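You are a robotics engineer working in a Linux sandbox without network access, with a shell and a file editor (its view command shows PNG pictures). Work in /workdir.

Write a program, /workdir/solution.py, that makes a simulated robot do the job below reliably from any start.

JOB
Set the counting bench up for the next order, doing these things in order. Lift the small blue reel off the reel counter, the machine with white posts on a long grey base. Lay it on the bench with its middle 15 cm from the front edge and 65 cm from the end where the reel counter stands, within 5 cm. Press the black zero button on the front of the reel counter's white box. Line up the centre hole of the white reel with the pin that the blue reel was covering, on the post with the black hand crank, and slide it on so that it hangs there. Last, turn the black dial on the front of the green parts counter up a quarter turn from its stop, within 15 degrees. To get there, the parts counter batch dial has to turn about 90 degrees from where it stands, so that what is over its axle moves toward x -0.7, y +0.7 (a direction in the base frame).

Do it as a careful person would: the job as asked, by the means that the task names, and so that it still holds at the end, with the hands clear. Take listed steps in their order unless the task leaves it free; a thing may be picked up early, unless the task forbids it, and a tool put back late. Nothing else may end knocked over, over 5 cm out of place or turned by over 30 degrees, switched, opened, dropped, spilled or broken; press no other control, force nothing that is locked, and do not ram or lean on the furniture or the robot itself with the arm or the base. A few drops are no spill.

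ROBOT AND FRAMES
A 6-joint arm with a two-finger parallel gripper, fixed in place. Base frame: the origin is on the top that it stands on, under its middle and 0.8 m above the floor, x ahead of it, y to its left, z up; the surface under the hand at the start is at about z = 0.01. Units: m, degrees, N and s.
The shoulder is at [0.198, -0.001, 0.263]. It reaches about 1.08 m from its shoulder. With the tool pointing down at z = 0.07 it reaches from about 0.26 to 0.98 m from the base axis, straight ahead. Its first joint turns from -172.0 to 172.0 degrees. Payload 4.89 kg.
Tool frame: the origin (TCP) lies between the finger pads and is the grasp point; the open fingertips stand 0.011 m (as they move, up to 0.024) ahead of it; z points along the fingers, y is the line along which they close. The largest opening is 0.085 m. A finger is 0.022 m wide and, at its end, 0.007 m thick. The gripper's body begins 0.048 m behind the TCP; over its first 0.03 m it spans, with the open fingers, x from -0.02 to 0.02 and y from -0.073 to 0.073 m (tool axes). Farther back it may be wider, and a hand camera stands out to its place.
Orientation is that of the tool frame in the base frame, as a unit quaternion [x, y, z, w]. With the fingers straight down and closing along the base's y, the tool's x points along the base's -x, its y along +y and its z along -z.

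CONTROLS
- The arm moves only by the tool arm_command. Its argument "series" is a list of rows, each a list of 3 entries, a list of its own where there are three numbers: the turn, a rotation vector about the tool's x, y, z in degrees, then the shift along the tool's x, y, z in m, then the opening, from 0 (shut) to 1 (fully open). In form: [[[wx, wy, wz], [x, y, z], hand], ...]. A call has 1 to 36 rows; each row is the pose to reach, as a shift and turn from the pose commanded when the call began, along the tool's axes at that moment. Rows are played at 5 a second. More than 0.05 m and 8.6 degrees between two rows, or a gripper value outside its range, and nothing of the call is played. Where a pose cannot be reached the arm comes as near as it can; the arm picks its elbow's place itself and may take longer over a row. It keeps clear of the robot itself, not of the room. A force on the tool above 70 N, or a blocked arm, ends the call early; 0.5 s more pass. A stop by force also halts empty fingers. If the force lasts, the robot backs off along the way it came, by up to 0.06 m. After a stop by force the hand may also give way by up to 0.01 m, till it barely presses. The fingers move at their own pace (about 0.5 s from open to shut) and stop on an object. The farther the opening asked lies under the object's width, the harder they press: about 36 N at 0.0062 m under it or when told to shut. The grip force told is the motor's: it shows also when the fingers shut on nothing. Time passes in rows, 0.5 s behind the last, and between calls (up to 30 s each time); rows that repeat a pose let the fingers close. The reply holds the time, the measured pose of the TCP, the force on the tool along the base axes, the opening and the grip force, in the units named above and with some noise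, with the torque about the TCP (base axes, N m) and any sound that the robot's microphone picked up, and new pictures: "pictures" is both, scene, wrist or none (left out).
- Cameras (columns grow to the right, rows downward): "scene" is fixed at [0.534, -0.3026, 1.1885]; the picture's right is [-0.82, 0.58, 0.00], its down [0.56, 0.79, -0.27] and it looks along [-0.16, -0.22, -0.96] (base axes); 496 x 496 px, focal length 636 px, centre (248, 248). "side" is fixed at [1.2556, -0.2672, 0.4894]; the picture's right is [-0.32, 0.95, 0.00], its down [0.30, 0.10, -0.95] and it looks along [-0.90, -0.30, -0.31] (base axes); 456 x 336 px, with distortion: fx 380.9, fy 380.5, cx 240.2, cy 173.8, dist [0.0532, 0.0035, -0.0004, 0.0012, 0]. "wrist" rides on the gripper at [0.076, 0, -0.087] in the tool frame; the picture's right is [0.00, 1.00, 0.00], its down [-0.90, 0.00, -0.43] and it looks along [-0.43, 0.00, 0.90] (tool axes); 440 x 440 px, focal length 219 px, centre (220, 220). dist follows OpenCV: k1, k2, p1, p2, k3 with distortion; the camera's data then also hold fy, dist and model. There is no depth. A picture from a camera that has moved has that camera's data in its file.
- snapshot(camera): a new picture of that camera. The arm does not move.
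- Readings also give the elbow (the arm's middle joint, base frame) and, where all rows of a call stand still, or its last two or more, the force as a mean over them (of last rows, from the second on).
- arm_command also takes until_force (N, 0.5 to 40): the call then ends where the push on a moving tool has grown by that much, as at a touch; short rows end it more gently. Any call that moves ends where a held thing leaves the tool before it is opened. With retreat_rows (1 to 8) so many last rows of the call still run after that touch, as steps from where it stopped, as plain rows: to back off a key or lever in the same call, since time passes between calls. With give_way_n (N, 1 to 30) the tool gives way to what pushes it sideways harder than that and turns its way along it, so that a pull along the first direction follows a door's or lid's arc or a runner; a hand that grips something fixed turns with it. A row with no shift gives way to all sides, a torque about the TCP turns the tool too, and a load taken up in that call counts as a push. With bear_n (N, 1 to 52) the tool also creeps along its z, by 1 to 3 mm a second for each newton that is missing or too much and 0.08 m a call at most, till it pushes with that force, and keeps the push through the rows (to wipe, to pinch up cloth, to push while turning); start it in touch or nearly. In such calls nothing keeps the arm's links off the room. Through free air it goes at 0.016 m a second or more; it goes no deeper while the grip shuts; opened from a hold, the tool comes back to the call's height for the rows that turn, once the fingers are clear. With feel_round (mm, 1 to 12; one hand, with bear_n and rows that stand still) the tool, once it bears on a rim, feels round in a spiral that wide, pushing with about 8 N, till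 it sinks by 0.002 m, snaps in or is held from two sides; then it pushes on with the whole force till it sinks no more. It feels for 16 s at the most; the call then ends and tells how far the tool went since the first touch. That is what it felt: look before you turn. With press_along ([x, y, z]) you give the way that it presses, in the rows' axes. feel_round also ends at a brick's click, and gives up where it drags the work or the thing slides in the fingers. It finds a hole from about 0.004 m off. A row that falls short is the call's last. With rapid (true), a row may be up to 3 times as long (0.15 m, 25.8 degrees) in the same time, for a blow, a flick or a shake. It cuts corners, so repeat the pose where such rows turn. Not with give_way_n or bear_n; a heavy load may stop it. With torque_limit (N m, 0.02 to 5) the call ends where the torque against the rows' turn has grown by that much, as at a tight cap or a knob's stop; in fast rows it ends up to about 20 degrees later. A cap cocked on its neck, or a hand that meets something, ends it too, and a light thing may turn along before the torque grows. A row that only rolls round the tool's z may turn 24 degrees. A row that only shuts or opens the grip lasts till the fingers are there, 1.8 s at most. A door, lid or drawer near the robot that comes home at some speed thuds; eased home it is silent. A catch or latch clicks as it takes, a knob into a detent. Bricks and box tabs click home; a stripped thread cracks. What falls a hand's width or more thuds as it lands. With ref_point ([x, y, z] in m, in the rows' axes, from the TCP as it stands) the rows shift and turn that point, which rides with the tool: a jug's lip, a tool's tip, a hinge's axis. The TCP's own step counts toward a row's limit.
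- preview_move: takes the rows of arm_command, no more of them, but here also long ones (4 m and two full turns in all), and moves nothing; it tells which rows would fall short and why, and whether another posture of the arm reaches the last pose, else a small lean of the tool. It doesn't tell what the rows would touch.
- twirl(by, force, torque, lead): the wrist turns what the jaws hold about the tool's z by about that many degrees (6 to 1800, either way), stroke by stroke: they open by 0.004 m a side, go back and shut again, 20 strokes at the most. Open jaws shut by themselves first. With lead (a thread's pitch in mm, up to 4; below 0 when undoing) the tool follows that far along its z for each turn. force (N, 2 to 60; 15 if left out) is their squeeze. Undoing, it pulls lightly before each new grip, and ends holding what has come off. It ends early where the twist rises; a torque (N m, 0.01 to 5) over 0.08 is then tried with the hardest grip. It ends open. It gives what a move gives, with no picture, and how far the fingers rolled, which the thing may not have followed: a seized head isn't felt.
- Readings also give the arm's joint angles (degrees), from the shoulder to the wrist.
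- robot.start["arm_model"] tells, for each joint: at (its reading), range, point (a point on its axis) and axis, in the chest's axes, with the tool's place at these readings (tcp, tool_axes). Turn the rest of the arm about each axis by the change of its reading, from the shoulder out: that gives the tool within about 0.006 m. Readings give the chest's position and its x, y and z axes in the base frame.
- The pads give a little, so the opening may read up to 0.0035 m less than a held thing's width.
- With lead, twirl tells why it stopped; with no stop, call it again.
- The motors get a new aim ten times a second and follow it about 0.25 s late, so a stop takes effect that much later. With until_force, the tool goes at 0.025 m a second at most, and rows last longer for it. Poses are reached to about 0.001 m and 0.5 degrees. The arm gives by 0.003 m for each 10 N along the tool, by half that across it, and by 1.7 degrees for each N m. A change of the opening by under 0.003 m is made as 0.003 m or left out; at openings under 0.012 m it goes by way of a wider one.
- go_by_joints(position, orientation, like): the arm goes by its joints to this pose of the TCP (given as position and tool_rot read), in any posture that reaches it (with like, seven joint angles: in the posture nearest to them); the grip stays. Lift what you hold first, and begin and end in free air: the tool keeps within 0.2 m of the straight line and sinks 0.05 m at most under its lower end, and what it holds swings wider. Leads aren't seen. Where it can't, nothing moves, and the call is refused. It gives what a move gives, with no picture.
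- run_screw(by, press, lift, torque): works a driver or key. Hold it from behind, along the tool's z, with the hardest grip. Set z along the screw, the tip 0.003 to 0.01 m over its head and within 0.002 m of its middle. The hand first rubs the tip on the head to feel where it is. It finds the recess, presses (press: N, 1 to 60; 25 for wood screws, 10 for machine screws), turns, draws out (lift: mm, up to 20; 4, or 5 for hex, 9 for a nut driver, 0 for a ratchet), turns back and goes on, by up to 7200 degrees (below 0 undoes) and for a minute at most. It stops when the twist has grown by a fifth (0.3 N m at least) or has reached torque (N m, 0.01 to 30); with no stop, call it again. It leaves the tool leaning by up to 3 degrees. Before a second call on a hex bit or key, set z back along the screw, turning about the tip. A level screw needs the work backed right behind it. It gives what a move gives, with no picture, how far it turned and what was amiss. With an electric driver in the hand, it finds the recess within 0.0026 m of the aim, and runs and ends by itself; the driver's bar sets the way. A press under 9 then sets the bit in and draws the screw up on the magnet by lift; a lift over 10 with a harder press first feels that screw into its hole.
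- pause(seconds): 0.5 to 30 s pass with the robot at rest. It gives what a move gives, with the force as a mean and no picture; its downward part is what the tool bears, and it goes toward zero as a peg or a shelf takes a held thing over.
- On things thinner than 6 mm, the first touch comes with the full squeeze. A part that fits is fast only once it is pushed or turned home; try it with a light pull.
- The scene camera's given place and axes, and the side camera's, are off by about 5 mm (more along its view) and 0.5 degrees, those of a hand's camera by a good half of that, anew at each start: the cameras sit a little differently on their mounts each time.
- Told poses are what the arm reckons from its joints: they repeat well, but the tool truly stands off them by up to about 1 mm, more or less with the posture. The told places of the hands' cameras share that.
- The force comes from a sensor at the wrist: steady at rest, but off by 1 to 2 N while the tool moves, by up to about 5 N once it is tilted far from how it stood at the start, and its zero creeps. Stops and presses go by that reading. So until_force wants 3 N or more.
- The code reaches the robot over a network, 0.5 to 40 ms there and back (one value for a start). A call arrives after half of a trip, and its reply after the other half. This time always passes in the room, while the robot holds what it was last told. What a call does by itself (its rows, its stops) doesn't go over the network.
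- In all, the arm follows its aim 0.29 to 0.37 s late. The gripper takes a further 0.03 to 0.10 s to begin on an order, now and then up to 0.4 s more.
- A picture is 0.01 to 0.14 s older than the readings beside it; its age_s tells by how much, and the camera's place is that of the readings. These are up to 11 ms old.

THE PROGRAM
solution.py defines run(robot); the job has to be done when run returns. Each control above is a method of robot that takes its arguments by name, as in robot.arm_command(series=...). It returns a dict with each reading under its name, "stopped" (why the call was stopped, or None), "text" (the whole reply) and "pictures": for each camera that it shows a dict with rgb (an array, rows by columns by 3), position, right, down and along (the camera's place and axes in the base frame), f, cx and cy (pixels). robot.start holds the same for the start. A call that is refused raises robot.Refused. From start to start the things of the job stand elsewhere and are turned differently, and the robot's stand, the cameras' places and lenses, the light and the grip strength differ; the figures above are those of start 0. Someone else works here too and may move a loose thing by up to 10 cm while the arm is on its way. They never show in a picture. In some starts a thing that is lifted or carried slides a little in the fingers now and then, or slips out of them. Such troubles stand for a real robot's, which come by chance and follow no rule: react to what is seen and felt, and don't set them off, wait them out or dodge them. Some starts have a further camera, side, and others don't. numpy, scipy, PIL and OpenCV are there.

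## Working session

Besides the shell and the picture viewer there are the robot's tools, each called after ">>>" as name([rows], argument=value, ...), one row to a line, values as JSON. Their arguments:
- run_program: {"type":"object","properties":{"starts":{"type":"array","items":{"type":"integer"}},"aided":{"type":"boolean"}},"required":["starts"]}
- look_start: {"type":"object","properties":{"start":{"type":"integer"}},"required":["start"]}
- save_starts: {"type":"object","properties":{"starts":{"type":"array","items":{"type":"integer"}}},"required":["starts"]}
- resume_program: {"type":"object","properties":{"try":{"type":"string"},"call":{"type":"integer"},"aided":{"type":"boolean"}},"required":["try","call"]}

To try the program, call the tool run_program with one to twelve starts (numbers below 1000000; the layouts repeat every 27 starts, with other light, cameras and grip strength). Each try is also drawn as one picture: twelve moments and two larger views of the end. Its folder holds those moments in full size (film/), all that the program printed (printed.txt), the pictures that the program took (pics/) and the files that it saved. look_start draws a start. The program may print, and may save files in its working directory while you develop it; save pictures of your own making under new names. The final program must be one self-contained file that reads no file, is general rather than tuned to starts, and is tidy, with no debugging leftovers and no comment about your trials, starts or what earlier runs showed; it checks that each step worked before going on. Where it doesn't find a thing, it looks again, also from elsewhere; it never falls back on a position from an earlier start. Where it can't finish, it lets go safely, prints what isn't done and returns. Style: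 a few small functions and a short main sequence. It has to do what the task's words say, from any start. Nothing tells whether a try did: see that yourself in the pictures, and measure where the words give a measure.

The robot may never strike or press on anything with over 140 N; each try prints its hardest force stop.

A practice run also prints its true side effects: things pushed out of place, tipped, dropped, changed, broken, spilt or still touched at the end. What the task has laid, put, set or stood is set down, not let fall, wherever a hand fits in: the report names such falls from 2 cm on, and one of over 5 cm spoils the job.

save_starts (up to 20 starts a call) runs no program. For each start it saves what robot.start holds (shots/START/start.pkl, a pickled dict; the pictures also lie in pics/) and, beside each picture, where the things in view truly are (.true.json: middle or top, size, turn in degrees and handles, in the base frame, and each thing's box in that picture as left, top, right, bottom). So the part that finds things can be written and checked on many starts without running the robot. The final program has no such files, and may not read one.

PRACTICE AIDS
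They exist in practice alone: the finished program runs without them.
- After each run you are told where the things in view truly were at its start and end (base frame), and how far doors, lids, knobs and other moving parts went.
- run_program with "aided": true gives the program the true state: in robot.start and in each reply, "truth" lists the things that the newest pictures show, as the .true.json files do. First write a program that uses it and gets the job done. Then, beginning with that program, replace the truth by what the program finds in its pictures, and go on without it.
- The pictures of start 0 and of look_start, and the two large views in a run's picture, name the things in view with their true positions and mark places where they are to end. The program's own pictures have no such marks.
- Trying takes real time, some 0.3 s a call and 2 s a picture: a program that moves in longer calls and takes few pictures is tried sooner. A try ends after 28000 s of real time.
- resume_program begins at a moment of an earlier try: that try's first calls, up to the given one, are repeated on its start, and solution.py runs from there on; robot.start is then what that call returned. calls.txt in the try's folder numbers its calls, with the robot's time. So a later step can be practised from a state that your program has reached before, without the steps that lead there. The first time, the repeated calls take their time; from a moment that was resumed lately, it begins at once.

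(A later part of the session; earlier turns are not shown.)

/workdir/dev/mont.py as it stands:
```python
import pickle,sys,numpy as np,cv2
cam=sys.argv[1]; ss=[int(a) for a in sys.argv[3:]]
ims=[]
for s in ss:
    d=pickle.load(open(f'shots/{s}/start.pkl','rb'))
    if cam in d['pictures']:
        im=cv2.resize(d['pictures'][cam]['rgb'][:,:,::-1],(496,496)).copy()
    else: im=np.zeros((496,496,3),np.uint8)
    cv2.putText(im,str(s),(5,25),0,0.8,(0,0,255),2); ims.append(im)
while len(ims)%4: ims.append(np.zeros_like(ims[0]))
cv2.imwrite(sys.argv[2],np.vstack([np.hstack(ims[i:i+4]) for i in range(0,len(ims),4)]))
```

View /workdir/dev/m1.png

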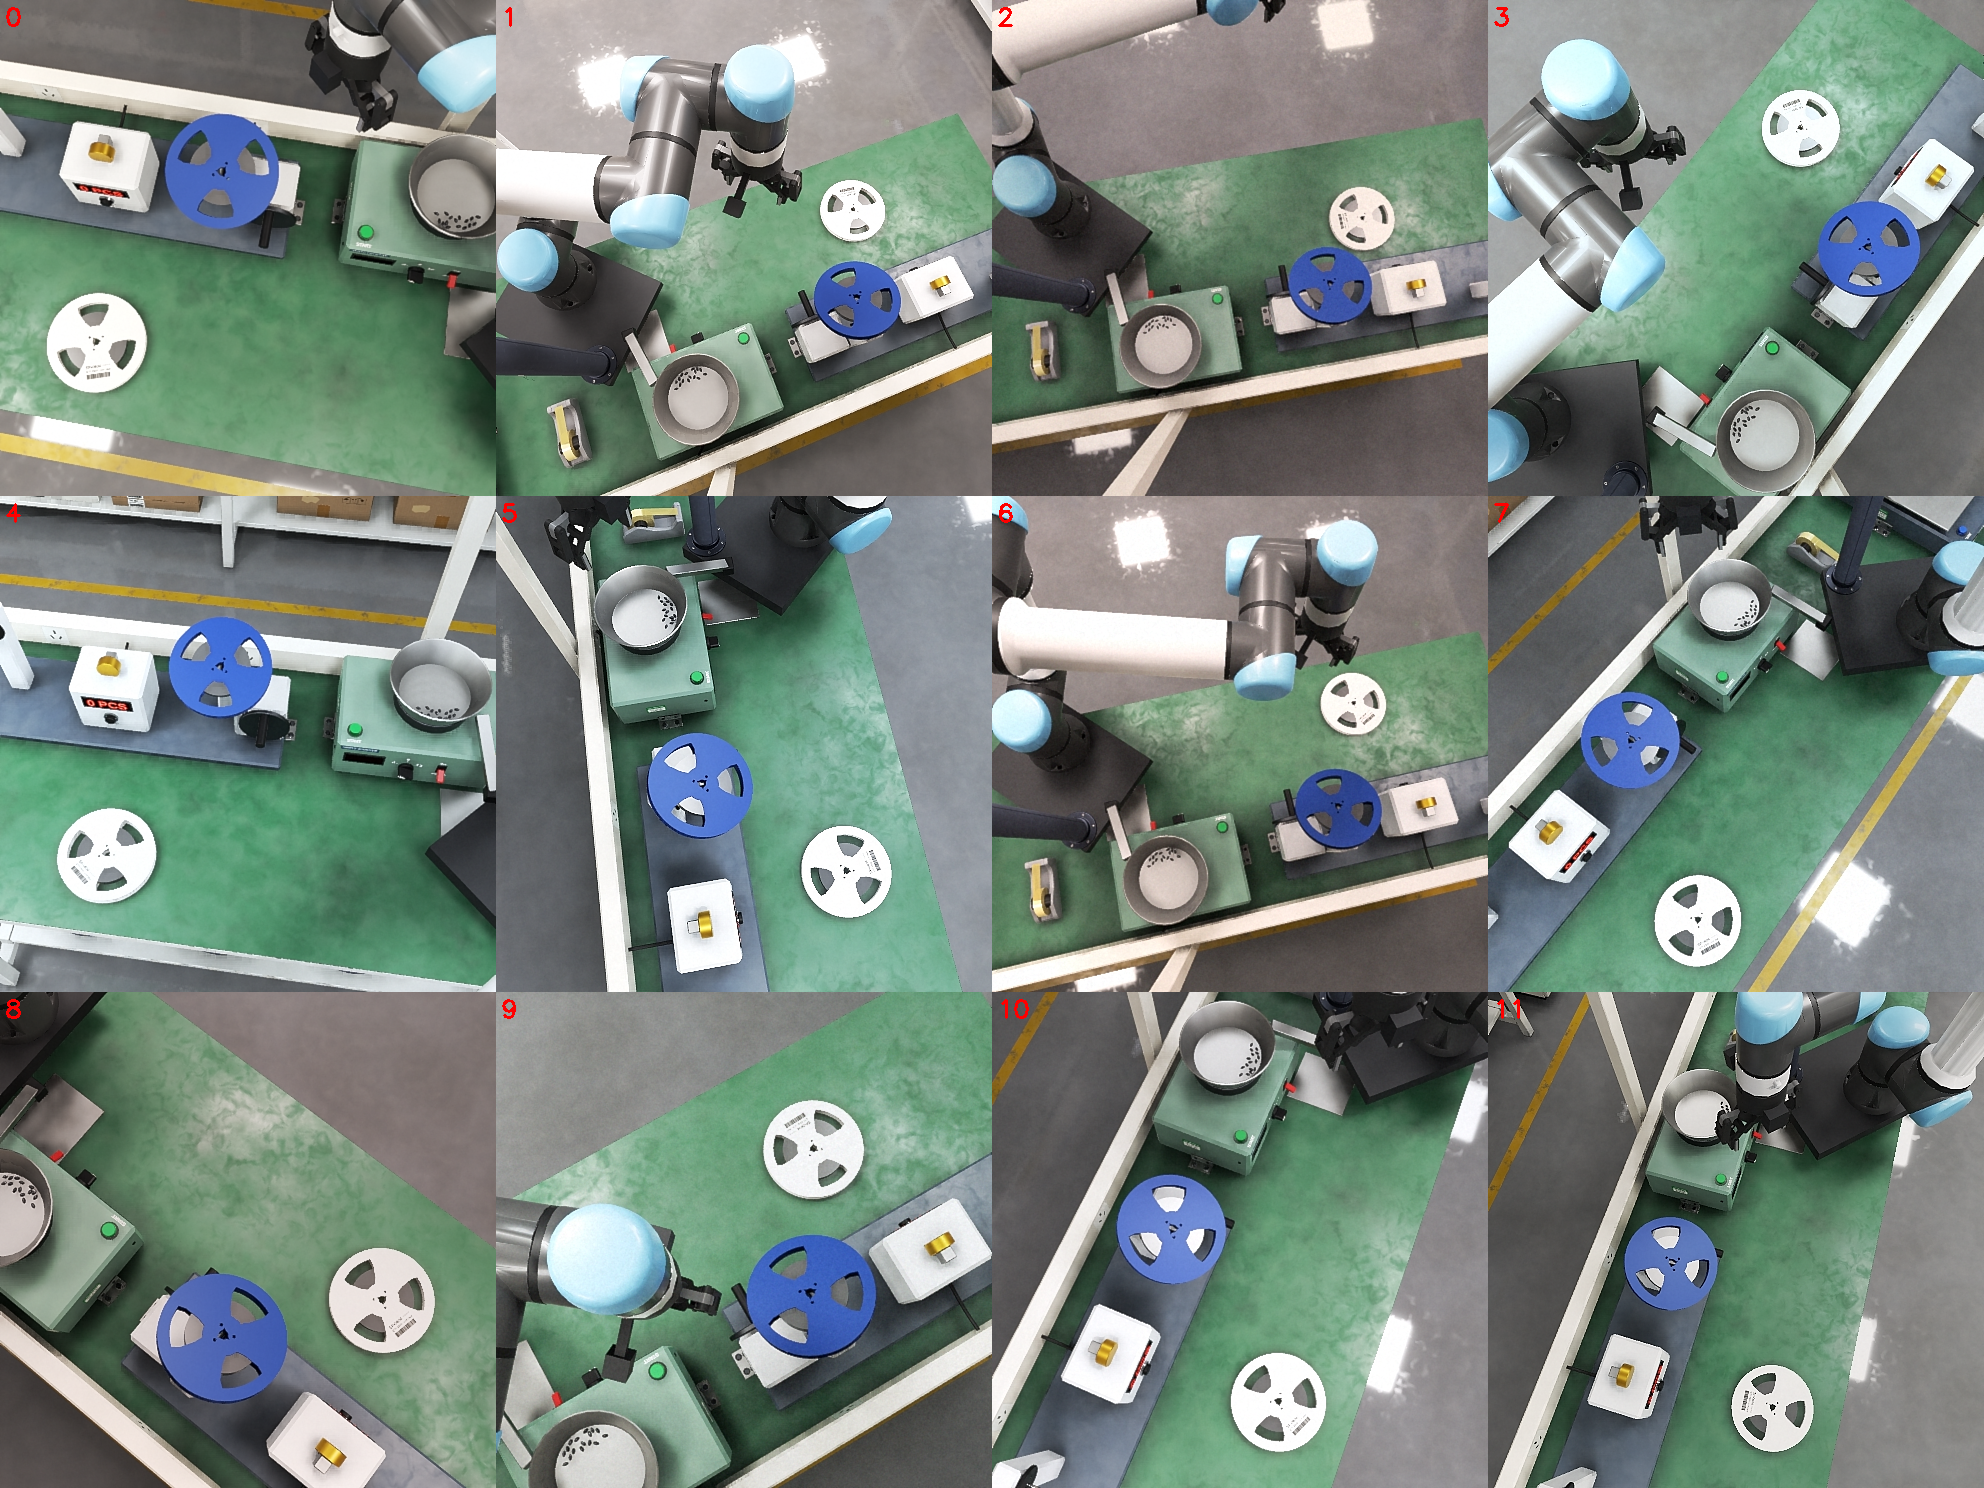

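```bash
cd /workdir; python3 dev/mont.py side dev/m3.png 0 1 2 3 4 5 6 7 8 9 10 11
```

```text
(no output)
```

View /workdir/dev/m3.png

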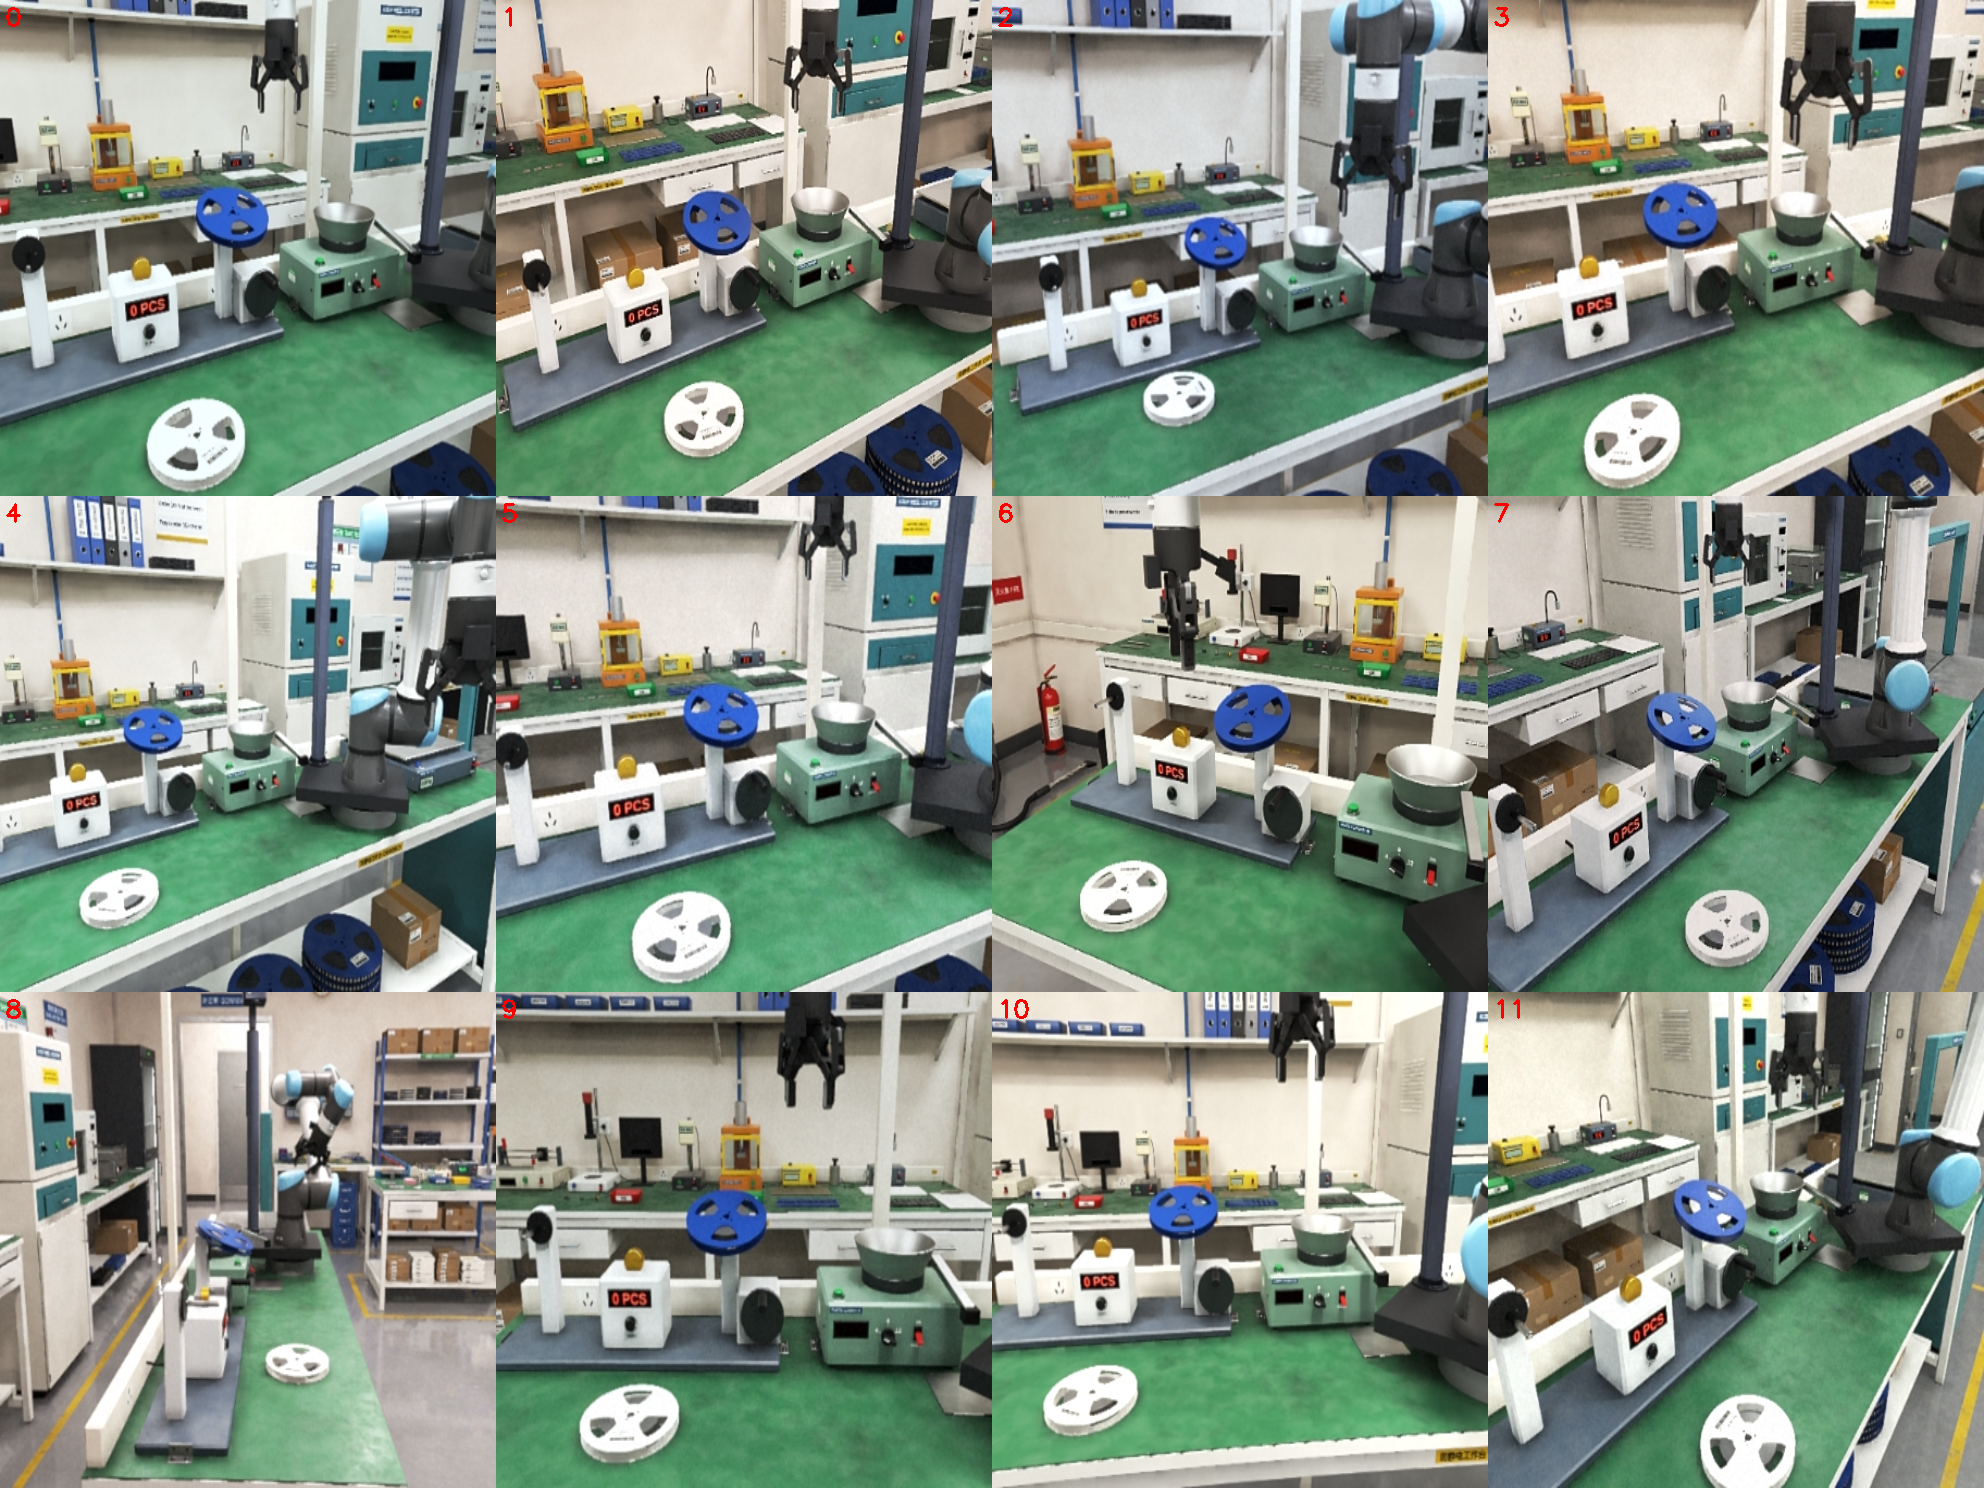

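View /workdir/dev/m2.png

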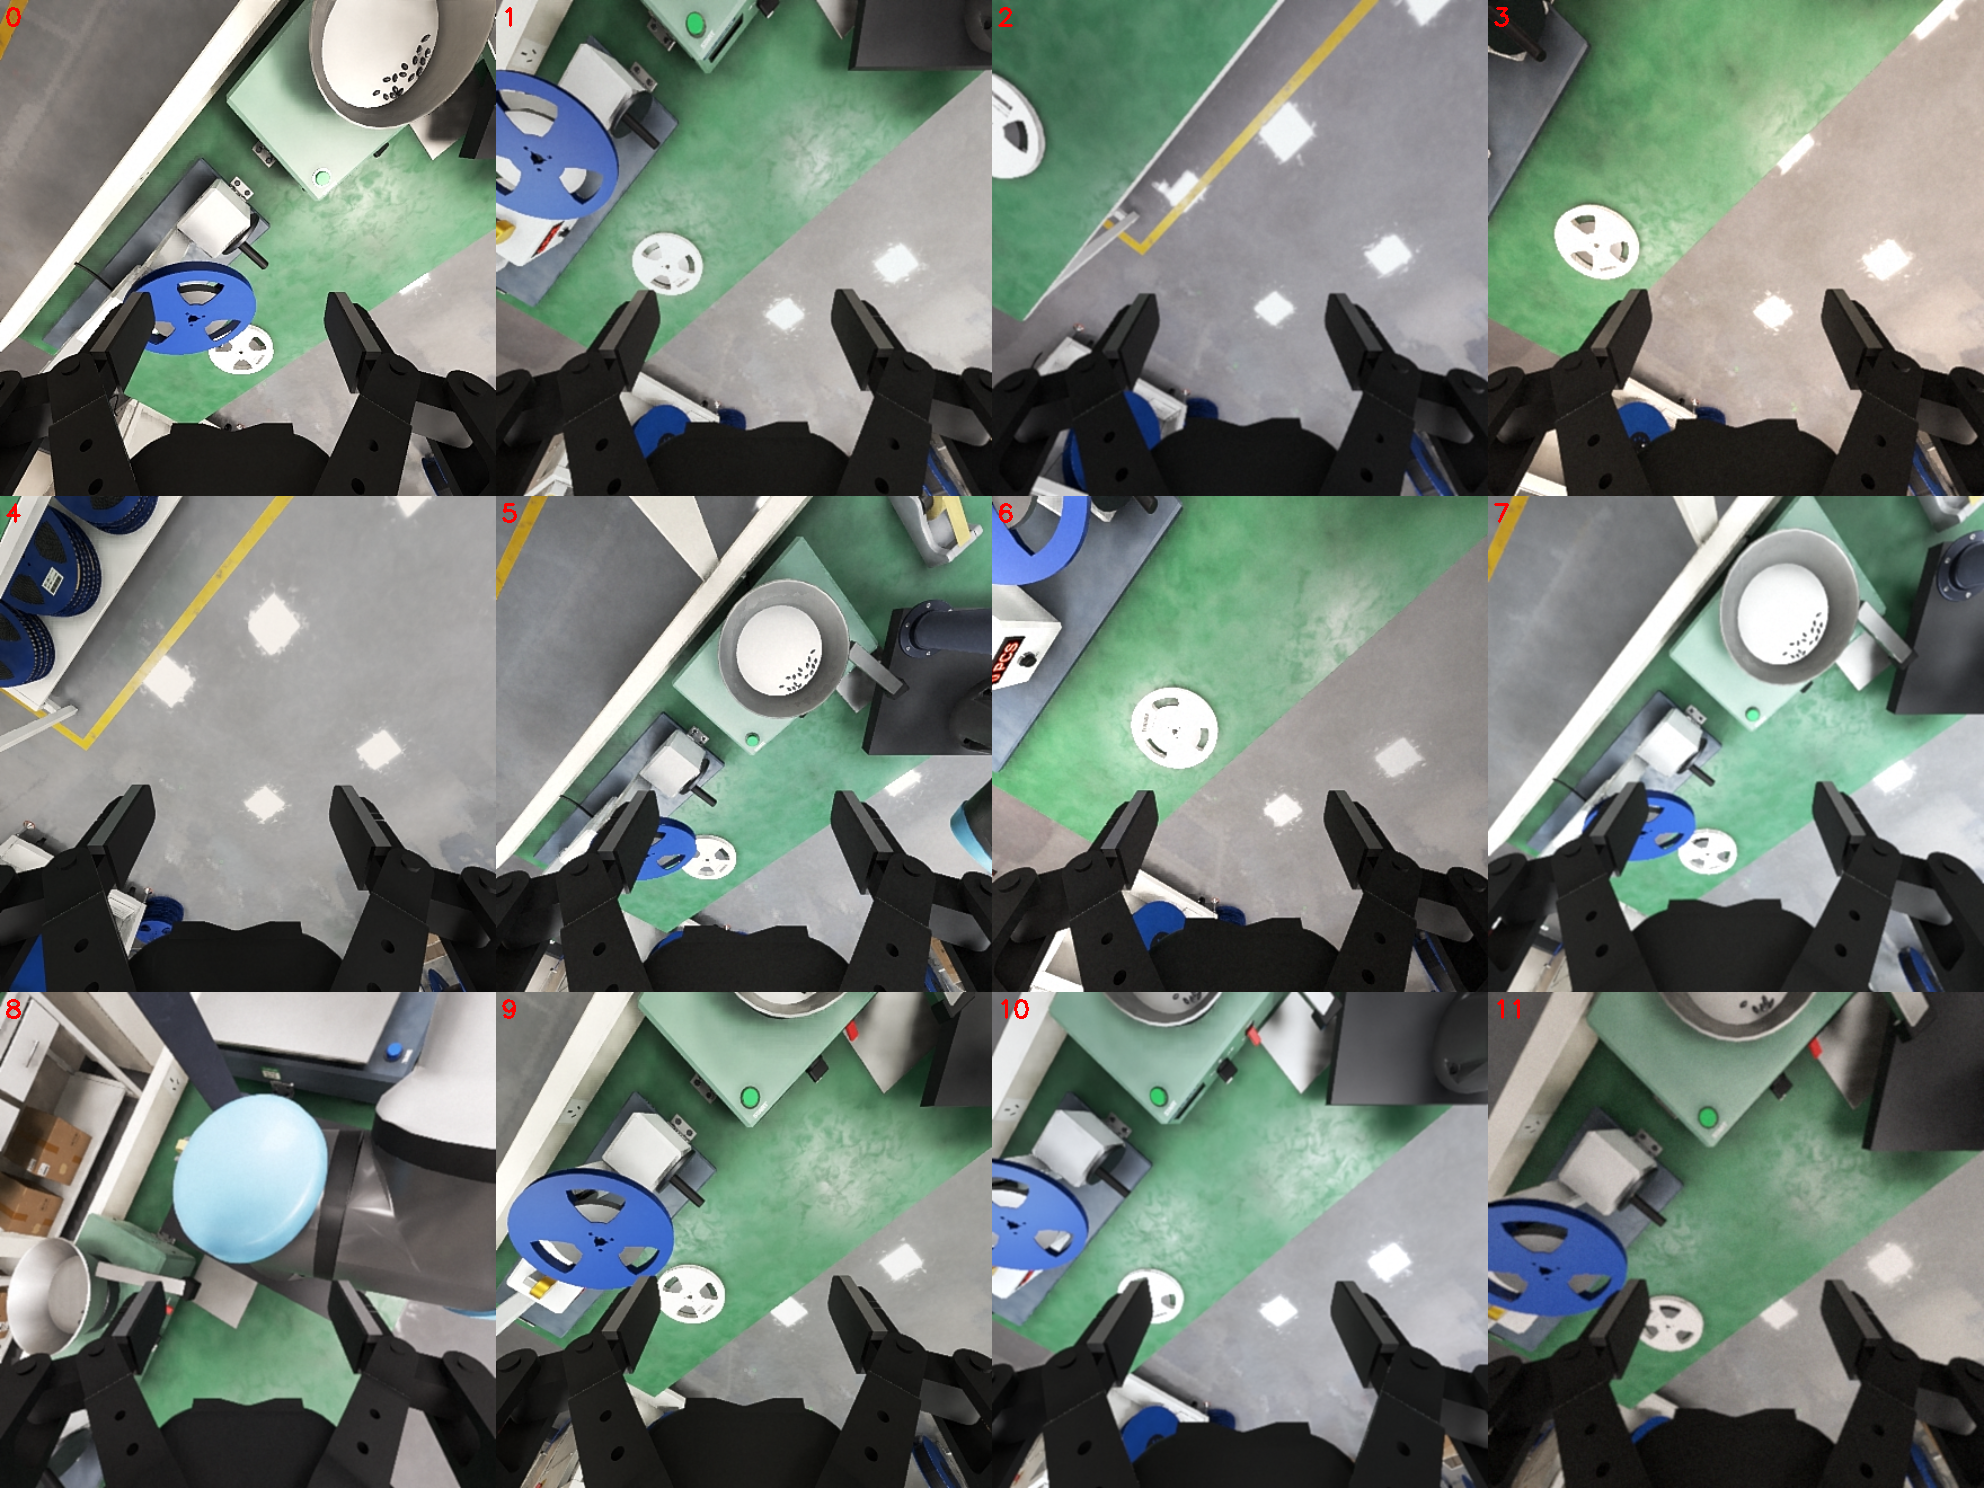

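```bash
cd /workdir; cat > dev/kin.py <<'E'
import numpy as np, pickle
from scipy.spatial.transform import Rotation as Rot
from scipy.optimize import least_squares
D=pickle.load(open('/workdir/shots/0/start.pkl','rb')); M=D['arm_model']; CH=np.array(D['chest position'])
IDX=[0,1,3,4,5,6]
AT=np.array(M['at'])[IDX]; RNG=np.array(M['range'])[IDX]; PT=np.array(M['point'])[IDX]+CH; AX=np.array(M['axis'])[IDX]
AX/=np.linalg.norm(AX,axis=1)[:,None]
TCP=np.array(M['tcp'])+CH; TR=Rot.from_matrix(np.array(M['tool_axes']).T).as_matrix()
def fk(q,links=False):
    R=np.eye(3); t=np.zeros(3); pts=[]
    for i in range(6):
        pts.append(R@PT[i]+t)
        Ri=Rot.from_rotvec(AX[i]*np.radians(q[i]-AT[i])).as_matrix()
        t=t+R@(PT[i]-Ri@PT[i]); R=R@Ri
    return (R@TCP+t,R@TR,pts) if links else (R@TCP+t,R@TR)
def ik(p,R,q0):
    def res(q):
        a,B=fk(q); return np.r_[(a-p)*5,Rot.from_matrix(B@R.T).as_rotvec()]
    s=least_squares(res,q0,method='lm'); return s.x,np.linalg.norm(s.fun)
STANDS={'A':((0.141,-0.283),135),'B':((0.071,-0.283),135),'C':((0.106,-0.318),135),'D':((0.3,-0.1),180)}
def frame(st):
    o,y=STANDS[st]; return np.array([*o,0.]),Rot.from_euler('z',y,degrees=True).as_matrix()
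def aim(z,x):
    z=np.array(z,float);z/=np.linalg.norm(z); x=np.array(x,float); x=x-z*(x@z); x/=np.linalg.norm(x); return np.c_[x,np.cross(z,x),z]
def solve(st,p,R,q0=None):
    o,B=frame(st); P=o+B@np.array(p); RR=B@R
    best=None
    for q6 in (-90,0,90):
        q=np.array([np.degrees(np.arctan2(P[1],P[0]-.06))-15,20,90,110,90,q6]) if q0 is None else q0
        q,e=ik(P,RR,q)
        q[5]=(q[5]+180)%360-180
        if best is None or e<best[1]-1e-4: best=(q,e)
    q,e=best
    _,_,pts=fk(q,True)
    return q,e,[B.T@(x-o) for x in pts]
if __name__=='__main__':
    np.set_printoptions(precision=3,suppress=True,linewidth=150)
    for name,p,z,x in [('down white',(-.52,-.12,.01),(0,0,-1),(1,0,0)),('btn',(-.62,.07,.07),(-.3,.8,-.5),(0,0,1)),('hang0',(-.4,.11,.295),(0,1,0),(1,0,0)),('hang yaw',(-.4,.11,.295),(-.42,.9,0),(1,0,0)),('hang pitch',(-.325,.11,.22),(0,.9,-.42),(0,0,1)),('dial30',(-.045,.05,.065),(0,.87,-.5),(0,0,1)),('dial45',(-.045,.05,.065),(0,.7,-.7),(0,0,1)),('dial0',(-.045,.05,.065),(0,1,0),(0,0,1))]:
        for st in STANDS:
            q,e,pts=solve(st,p,aim(z,x)); print(name,st,q.round(0),round(e,4),'w1',pts[3],'w2',pts[4])
E
python3 dev/kin.py
```

```text
down white A [-57.  57.  71. 128.  90. -12.] 0.0 w1 [-0.397 -0.016  0.252] w2 [-0.422 -0.14   0.252]
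down white B [-61.  52.  82. 134.  90. -16.] 0.0 w1 [-0.389 -0.026  0.252] w2 [-0.424 -0.148  0.252]
down white C [-60.  58.  70. 128.  90. -15.] 0.0 w1 [-0.39  -0.024  0.252] w2 [-0.424 -0.146  0.252]
down white D [ -9.  55.  75. 130.  90.  -9.] 0.0 w1 [-0.402 -0.009  0.252] w2 [-0.421 -0.135  0.252]
btn A [ -56.   75.   53.  170.  137. -140.] 0.0 w1 [-0.449 -0.015  0.126] w2 [-0.473 -0.14   0.126]
btn B [ -60.   71.   65.  181.  134. -145.] 0.0 w1 [-0.445 -0.022  0.122] w2 [-0.478 -0.144  0.122]
btn C [ -59.   77.   51.  172.  135. -144.] 0.0 w1 [-0.446 -0.02   0.122] w2 [-0.477 -0.143  0.122]
btn D [  -8.   73.   59.  171.  139. -137.] 0.0 w1 [-0.452 -0.011  0.129] w2 [-0.47  -0.136  0.129]
hang0 A [-58.  60.  75. 225. 167. -90.] 0.0 w1 [-0.372 -0.008  0.195] w2 [-0.4   -0.132  0.195]
hang0 B [-63.  56.  86. 231. 162. -90.] 0.0 w1 [-0.36  -0.011  0.195] w2 [-0.4   -0.132  0.195]
hang0 C [-62.  60.  75. 225. 163. -90.] 0.0 w1 [-0.363 -0.011  0.195] w2 [-0.4   -0.132  0.195]
hang0 D [ -9.  59.  79. 228. 171. -90.] 0.0 w1 [-0.38  -0.007  0.195] w2 [-0.4   -0.132  0.195]
hang yaw A [-62.  51.  97. 238. 138. -90.] 0.0 w1 [-0.26   0.012  0.195] w2 [-0.298 -0.109  0.195]
hang yaw B [-69.  48. 105. 243. 131. -90.] 0.0 w1 [-0.245  0.006  0.195] w2 [-0.298 -0.109  0.195]
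hang yaw C [-67.  52.  96. 237. 133. -90.] 0.0 w1 [-0.249  0.008  0.195] w2 [-0.298 -0.109  0.195]
hang yaw D [-13.  50. 100. 240. 142. -90.] 0.0 w1 [-0.268  0.014  0.195] w2 [-0.298 -0.109  0.195]
hang pitch A [ -62.   38.  108.  178.  150. -125.] 0.0 w1 [-0.207 -0.012  0.27 ] w2 [-0.243 -0.134  0.27 ]
hang pitch B [ -68.   37.  114.  191.  146. -135.] 0.0 w1 [-0.205 -0.023  0.258] w2 [-0.255 -0.139  0.258]
hang pitch C [ -66.   40.  106.  184.  148. -133.] 0.0 w1 [-0.205 -0.02   0.261] w2 [-0.251 -0.138  0.261]
hang pitch D [ -13.   35.  112.  173.  152. -118.] 0.0 w1 [-0.209 -0.005  0.28 ] w2 [-0.237 -0.129  0.28 ]
dial30 A [ -68.   59.  147.  241.  143. -130.] 0.0 w1 [ 0.081 -0.075  0.129] w2 [ 0.031 -0.192  0.129]
dial30 B [ -84.   69.  150.  267.  132. -148.] 0.0 w1 [ 0.087 -0.104  0.112] w2 [ 0.007 -0.202  0.112]
dial30 C [ -77.   61.  145.  249.  137. -142.] 0.0 w1 [ 0.085 -0.091  0.118] w2 [ 0.017 -0.199  0.118]
dial30 D [ -16.   59.  151.  235.  147. -119.] 0.0 w1 [ 0.076 -0.062  0.143] w2 [ 0.042 -0.184  0.143]
dial45 A [ -75.   45.  153.  224.  128. -130.] 0.0 w1 [ 0.096 -0.057  0.191] w2 [ 0.032 -0.166  0.191]
dial45 B [ -91.   53.  157.  246.  119. -146.] 0.0 w1 [ 0.103 -0.092  0.178] w2 [ 0.011 -0.18   0.178]
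dial45 C [ -84.   46.  150.  228.  123. -139.] 0.0 w1 [ 0.101 -0.075  0.183] w2 [ 0.021 -0.174  0.183]
dial45 D [ -24.   45.  156.  223.  130. -122.] 0.0 w1 [ 0.091 -0.042  0.199] w2 [ 0.04  -0.158  0.199]
dial0 A [-62. 173. 222. 304. 197.   0.] 0.0 w1 [-0.009 -0.07   0.165] w2 [-0.045 -0.192  0.165]
dial0 B [ -77.   85.  127.  302.  148. -180.] 0.0 w1 [ 0.022 -0.084 -0.035] w2 [-0.045 -0.192 -0.035]
dial0 C [-71. 173. 221. 304. 206.   0.] 0.0 w1 [ 0.011 -0.078  0.165] w2 [-0.045 -0.192  0.165]
dial0 D [ -9.  47. 139.  96. 189.   0.] 0.0 w1 [-0.026 -0.066  0.165] w2 [-0.045 -0.192  0.165]
```

```bash
cd /workdir; cat > dev/lib.py <<'E'
import numpy as np, cv2, pickle
from scipy.spatial.transform import Rotation as Rot
np.set_printoptions(precision=4,suppress=True,linewidth=160)
def unit(v):
    v=np.array(v,float); return v/np.linalg.norm(v)
def aim(z,x):
    z=unit(z); x=np.array(x,float); x=unit(x-z*(x@z)); return np.c_[x,np.cross(z,x),z]
CAM=np.array([.076,0,-.087]); CAMR=np.c_[[0,1,0],[-.9024,0,-.431],[-.431,0,.9024]]
class Arm:
    def __init__(s,robot):
        s.r=robot; s.last=robot.start; s.hand=1.0 if robot.start['opening']>.08 else 0.0; s.o=np.zeros(3); s.B=np.eye(3); s.n=0
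    def set_truth(s):
        b=[t for t in s.truth() if t['name']=='counting bench'][0]
        s.o=np.array(b['top']); s.B=Rot.from_euler('z',b['yaw'],degrees=True).as_matrix()
    def truth(s):
        t=s.last['truth']; return t['things'] if isinstance(t,dict) else t
    def loc(s,p): return s.B.T@(np.array(p)-s.o)
    @property
    def p(s): return s.loc(s.last['position'])
    @property
    def R(s): return s.B.T@Rot.from_quat(s.last['tool_rot']).as_matrix()
    def rows(s,p,R,hand,step,ang):
        d=s.R.T@(np.array(p)-s.p); w=Rot.from_matrix(s.R.T@R).as_rotvec(degrees=True)
        n=int(max(1,np.ceil(np.linalg.norm(d)/step),np.ceil(np.linalg.norm(w)/ang)))
        return [[(w*k/n).tolist(),(d*k/n).tolist(),hand] for k in range(1,n+1)]
    def move(s,p=None,R=None,hand=None,step=.04,ang=7.5,**kw):
        p=s.p if p is None else p; R=s.R if R is None else R
        if hand is not None: s.hand=hand
        while True:
            rows=s.rows(p,R,s.hand,step,ang)
            s.last=s.r.arm_command(series=rows[:36],**kw)
            if len(rows)<=36 or s.last['stopped']: break
        print('move',s.p,'err %.4f %.1f'%(np.linalg.norm(s.p-p),np.degrees(Rot.from_matrix(s.R.T@R).magnitude())),'F',s.B.T@np.array(s.last['contact_force']),'open',s.last['opening'],s.last['finger_force'],'q',np.round(s.last['joint angles'] if 'joint angles' in s.last else s.last['joint_angles']),s.last['stopped'] or '')
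        return s.last
    def snap(s,cam='wrist',name=None):
        r=s.r.snapshot(camera=cam); pic=r['pictures'][cam]
        if 'truth' in r: s.last['truth']=r['truth']
        s.n+=1
        pickle.dump(dict(pic=pic,o=s.o,B=s.B,p=s.p,R=s.R,truth=r.get('truth')),open('%s.pkl'%(name or 'v%02d'%s.n),'wb'))
        return pic
    def view(s,target,direction,dist,up,name=None):
        a=unit(direction); d=-np.array(up,float); d=unit(d-a*(d@a)); C=np.c_[np.cross(d,a),d,a]
        R=C@Rot.from_matrix(CAMR).as_matrix().T; p=np.array(target)-a*dist-R@CAM
        s.move(p,R); return s.snap(name=name)
E
cat > dev/e1.py <<'E'
def run(robot):
    a=Arm(robot); a.set_truth()
    print(robot.start.keys())
    W=[a.loc(t['centre']) for t in a.truth() if t['name']=='small reel' and t['centre'][2]<.1][0]
    a.move([-.3,-.1,.45],aim([0,0,-1],[1,0,0]))
    print(a.last['text'])
    a.view([-.4,.12,.244],[0,0,-1],.22,[1,0,0],'blue_top')
    a.move([-.3,-.1,.4],aim([0,0,-1],[1,0,0]))
    a.view(W,[0,0,-1],.17,[1,0,0],'white_top')
    a.view(W,[-1,0,-1],.2,[1,0,0],'white_obl')
    a.view([-.62,.09,.07],[-.3,.7,-.6],.18,[0,0,1],'button')
    a.move([-.4,-.1,.2])
    a.view([-.4,.12,.22],[-.4,.8,-.25],.25,[0,0,1],'blue_front')
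    a.move([-.2,-.1,.25],aim([0,.5,-.8],[0,0,1]))
    a.view([-.045,.06,.065],[0.1,.5,-.8],.2,[0,0,1],'dial')
    a.snap('side')
E
cat dev/lib.py dev/e1.py > solution.py
```

```text
(no output)
```

>>> run_program(starts=[0], aided=true)

```text
start 0: the program ran to its end; ended at 21 s after 17 calls; force stops 0; side effects: none; picture: runs/004_start0/film.png
truly, at the start (base frame, m): small reel middle [0.34, -0.65, 0.244], turned -45.0 degrees; counting bench top [0.141, -0.283, 0.0], turned 135.0 degrees; reel counter zero button middle [0.515, -0.786, 0.07], slid to -0.0 (shut 0.0, open 0.004); small reel middle [0.668, -0.592, 0.009], turned 153.0 degrees; reel counter take-up spindle pin top [0.336, -0.654, 0.225], turned 135.0 degrees; parts counter batch dial middle [0.132, -0.356, 0.065], turned to -0.0 degrees (shut 0.0, open 140.0); reel counter take-up spindle middle [0.315, -0.675, 0.22], turned to -0.0 degrees (shut 0.0, open 360.0); parts counter start button middle [0.177, -0.46, 0.128], slid to -0.0 (shut 0.0, open 0.004); reel counter crank middle [0.292, -0.585, 0.087], turned to -0.0 degrees (shut 0.0, open 360.0)
truly, at the end (base frame, m): small reel middle [0.34, -0.65, 0.244], turned -45.0 degrees; counting bench top [0.141, -0.283, 0.0], turned 135.0 degrees; reel counter zero button middle [0.515, -0.786, 0.07], slid to -0.0 (shut 0.0, open 0.004); small reel middle [0.668, -0.592, 0.009], turned 153.0 degrees; reel counter take-up spindle pin top [0.336, -0.654, 0.225], turned 135.0 degrees; parts counter batch dial middle [0.132, -0.356, 0.065], turned to -0.0 degrees (shut 0.0, open 140.0); parts counter power switch middle [0.087, -0.309, 0.065], turned to -25.0 degrees (shut -25.0, open 25.0); parts counter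 start button middle [0.177, -0.46, 0.128], slid to -0.0 (shut 0.0, open 0.004); reel counter crank middle [0.292, -0.585, 0.087], turned to -0.0 degrees (shut 0.0, open 360.0); reel counter take-up spindle middle [0.315, -0.675, 0.22], turned to -0.0 degrees (shut 0.0, open 360.0); tape dispenser middle [-0.191, -0.163, 0.036], turned -135.0 degrees
truly, parts that move: reel counter zero button slides from 0 (shut) to 4 (open) mm: -0 at the start, -0 to -0 on the way, -0 at the end; parts counter batch dial turns from 0 (shut) to 140 (open) degrees: -0 at the start, -0 to -0 on the way, -0 at the end; reel counter take-up spindle turns from 0 (shut) to 360 (open) degrees: -0 at the start, -0 to -0 on the way, -0 at the end; parts counter start button slides from 0 (shut) to 4 (open) mm: -0 at the start, -0 to -0 on the way, -0 at the end; reel counter crank turns from 0 (shut) to 360 (open) degrees: -0 at the start, -0 to -0 on the way, -0 at the end; reel counter supply spindle turns from 0 (shut) to 360 (open) degrees: -0 at the start, -0 to -0 on the way, -0 at the end; parts counter power switch turns from -25 (shut) to 25 (open) degrees: -25 at the start, -25 to -25 on the way, -25 at the end
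dict_keys(['stopped', 'text', 'time_s', 'position', 'tool_rot', 'contact_force', 'wrist_torque', 'opening', 'finger_force', 'joint angles', 'elbow', 'chest position', 'chest axes', 'truth', 'pictures', 'arm_model'])
move [-0.3005 -0.1003  0.4504] err 0.0007 0.3 F [0.1414 0.2828 0.    ] open 0.0852 0.2 q [-63.   7.   0.  82.  89.  90. -18.] 
time_s: 2.2
position: [0.4244, -0.4246, 0.4504]
tool_rot: [0.381, 0.925, -0.001, -0.001]
contact_force: [-0.3, -0.1, 0.0]
wrist_torque: [-0.02, -0.07, 0.03]
opening: 0.0852
finger_force: 0.2
joint angles: [-63.2, 7.0, 0.0, 81.9, 88.9, 90.1, -18.4]
elbow: [0.0899, -0.043, 0.685]
joints allow a turn about the tool's z of: [190.0, -150.0]
chest position: [-0.0002, -0.0001, 0.2631]
chest axes: [[1.0, 0.0001, 0.0], [-0.0001, 1.0, 0.0], [0.0, 0.0, 1.0]]
move [-0.4296  0.1209  0.3518] err 0.0020 0.4 F [ 0.2828 -0.7071 -1.    ] open 0.0852 0.0 q [-73.  57.   0.  16.  50. 101. -25.] 
move [-0.3007 -0.1006  0.3999] err 0.0009 0.2 F [-0.0707  0.2121 -0.4   ] open 0.0852 0.0 q [-63.   7.   0.  89.  96.  90. -18.] 
move [-0.5667 -0.1452  0.1223] err 0.0784 4.6 F [ 0.2828 -1.1314 -0.8   ] open 0.0852 0.0 q [-53.  79.   0.   6.  64.  93.  -8.] 
move [-0.5503 -0.1539  0.0945] err 0.0008 0.1 F [0.0707 0.9192 0.6   ] open 0.0852 0.0 q [-55.  49.   0.  81. 149.  87.  -9.] 
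move [-0.5821 -0.019   0.09  ] err 0.0427 31.4 F [0.7071 1.9799 0.4   ] open 0.0852 0.0 q [-49.  69.   0.  60. 155. 148. -99.] 
move [-0.3997 -0.0988  0.1987] err 0.0018 0.3 F [0.4243 2.2627 0.1   ] open 0.0852 0.2 q [-42.  40.   0. 100. 156. 150. -87.] 
move [-0.398  -0.0964  0.2001] err 0.1119 46.1 F [0.2828 1.9799 0.6   ] open 0.0852 0.2 q [-42.  40.   0. 101. 158. 151. -89.] 
move [-0.1997 -0.1014  0.2507] err 0.0016 0.2 F [0.5657 1.5556 0.1   ] open 0.0852 0.1 q [-51.   5.   0. 123. 131. 122. -97.] 
move [-0.0585 -0.0126  0.1238] err 0.0012 0.2 F [0.8485 1.6971 0.1   ] open 0.0852 0.2 q [-55.  26.   0. 146. 171. 148. -88.]
```

```bash
cd /workdir; ls runs/004_start0 runs/004_start0/pics; cat > dev/grid.py <<'E'
import sys,cv2,numpy as np,pickle
out=sys.argv[1]; cols=int(sys.argv[2]); sz=int(sys.argv[3]); ims=[]
for f in sys.argv[4:]:
    im=pickle.load(open(f,'rb'))['pic']['rgb'][:,:,::-1] if f.endswith('pkl') else cv2.imread(f)
    k=sz/max(im.shape[:2]); im=cv2.resize(im,None,fx=k,fy=k,interpolation=cv2.INTER_CUBIC if k>1 else cv2.INTER_AREA)
    c=np.zeros((sz,sz,3),np.uint8); c[:im.shape[0],:im.shape[1]]=im[:sz,:sz]
    cv2.putText(c,f[-34:],(4,14),0,0.45,(0,0,255),1); ims.append(c)
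while len(ims)%cols: ims.append(np.zeros_like(ims[0]))
cv2.imwrite(out,np.vstack([np.hstack(ims[i:i+cols]) for i in range(0,len(ims),cols)]))
E
cd runs/004_start0; python3 ../../dev/grid.py ../../dev/g.png 3 660 blue_top.pkl white_top.pkl white_obl.pkl button.pkl blue_front.pkl dial.pkl
```

```text
runs/004_start0:
blue_front.pkl
blue_top.pkl
button.pkl
calls.txt
dial.pkl
film
film.png
pics
printed.txt
solution.py
v07.pkl
white_obl.pkl
white_top.pkl

runs/004_start0/pics:
000_scene.json
000_scene.png
000_side.json
000_side.png
000_wrist.json
000_wrist.png
003_wrist.json
003_wrist.png
007_wrist.json
007_wrist.png
009_wrist.json
009_wrist.png
012_wrist.json
012_wrist.png
015_wrist.json
015_wrist.png
019_wrist.json
019_wrist.png
020_side.json
020_side.png
```

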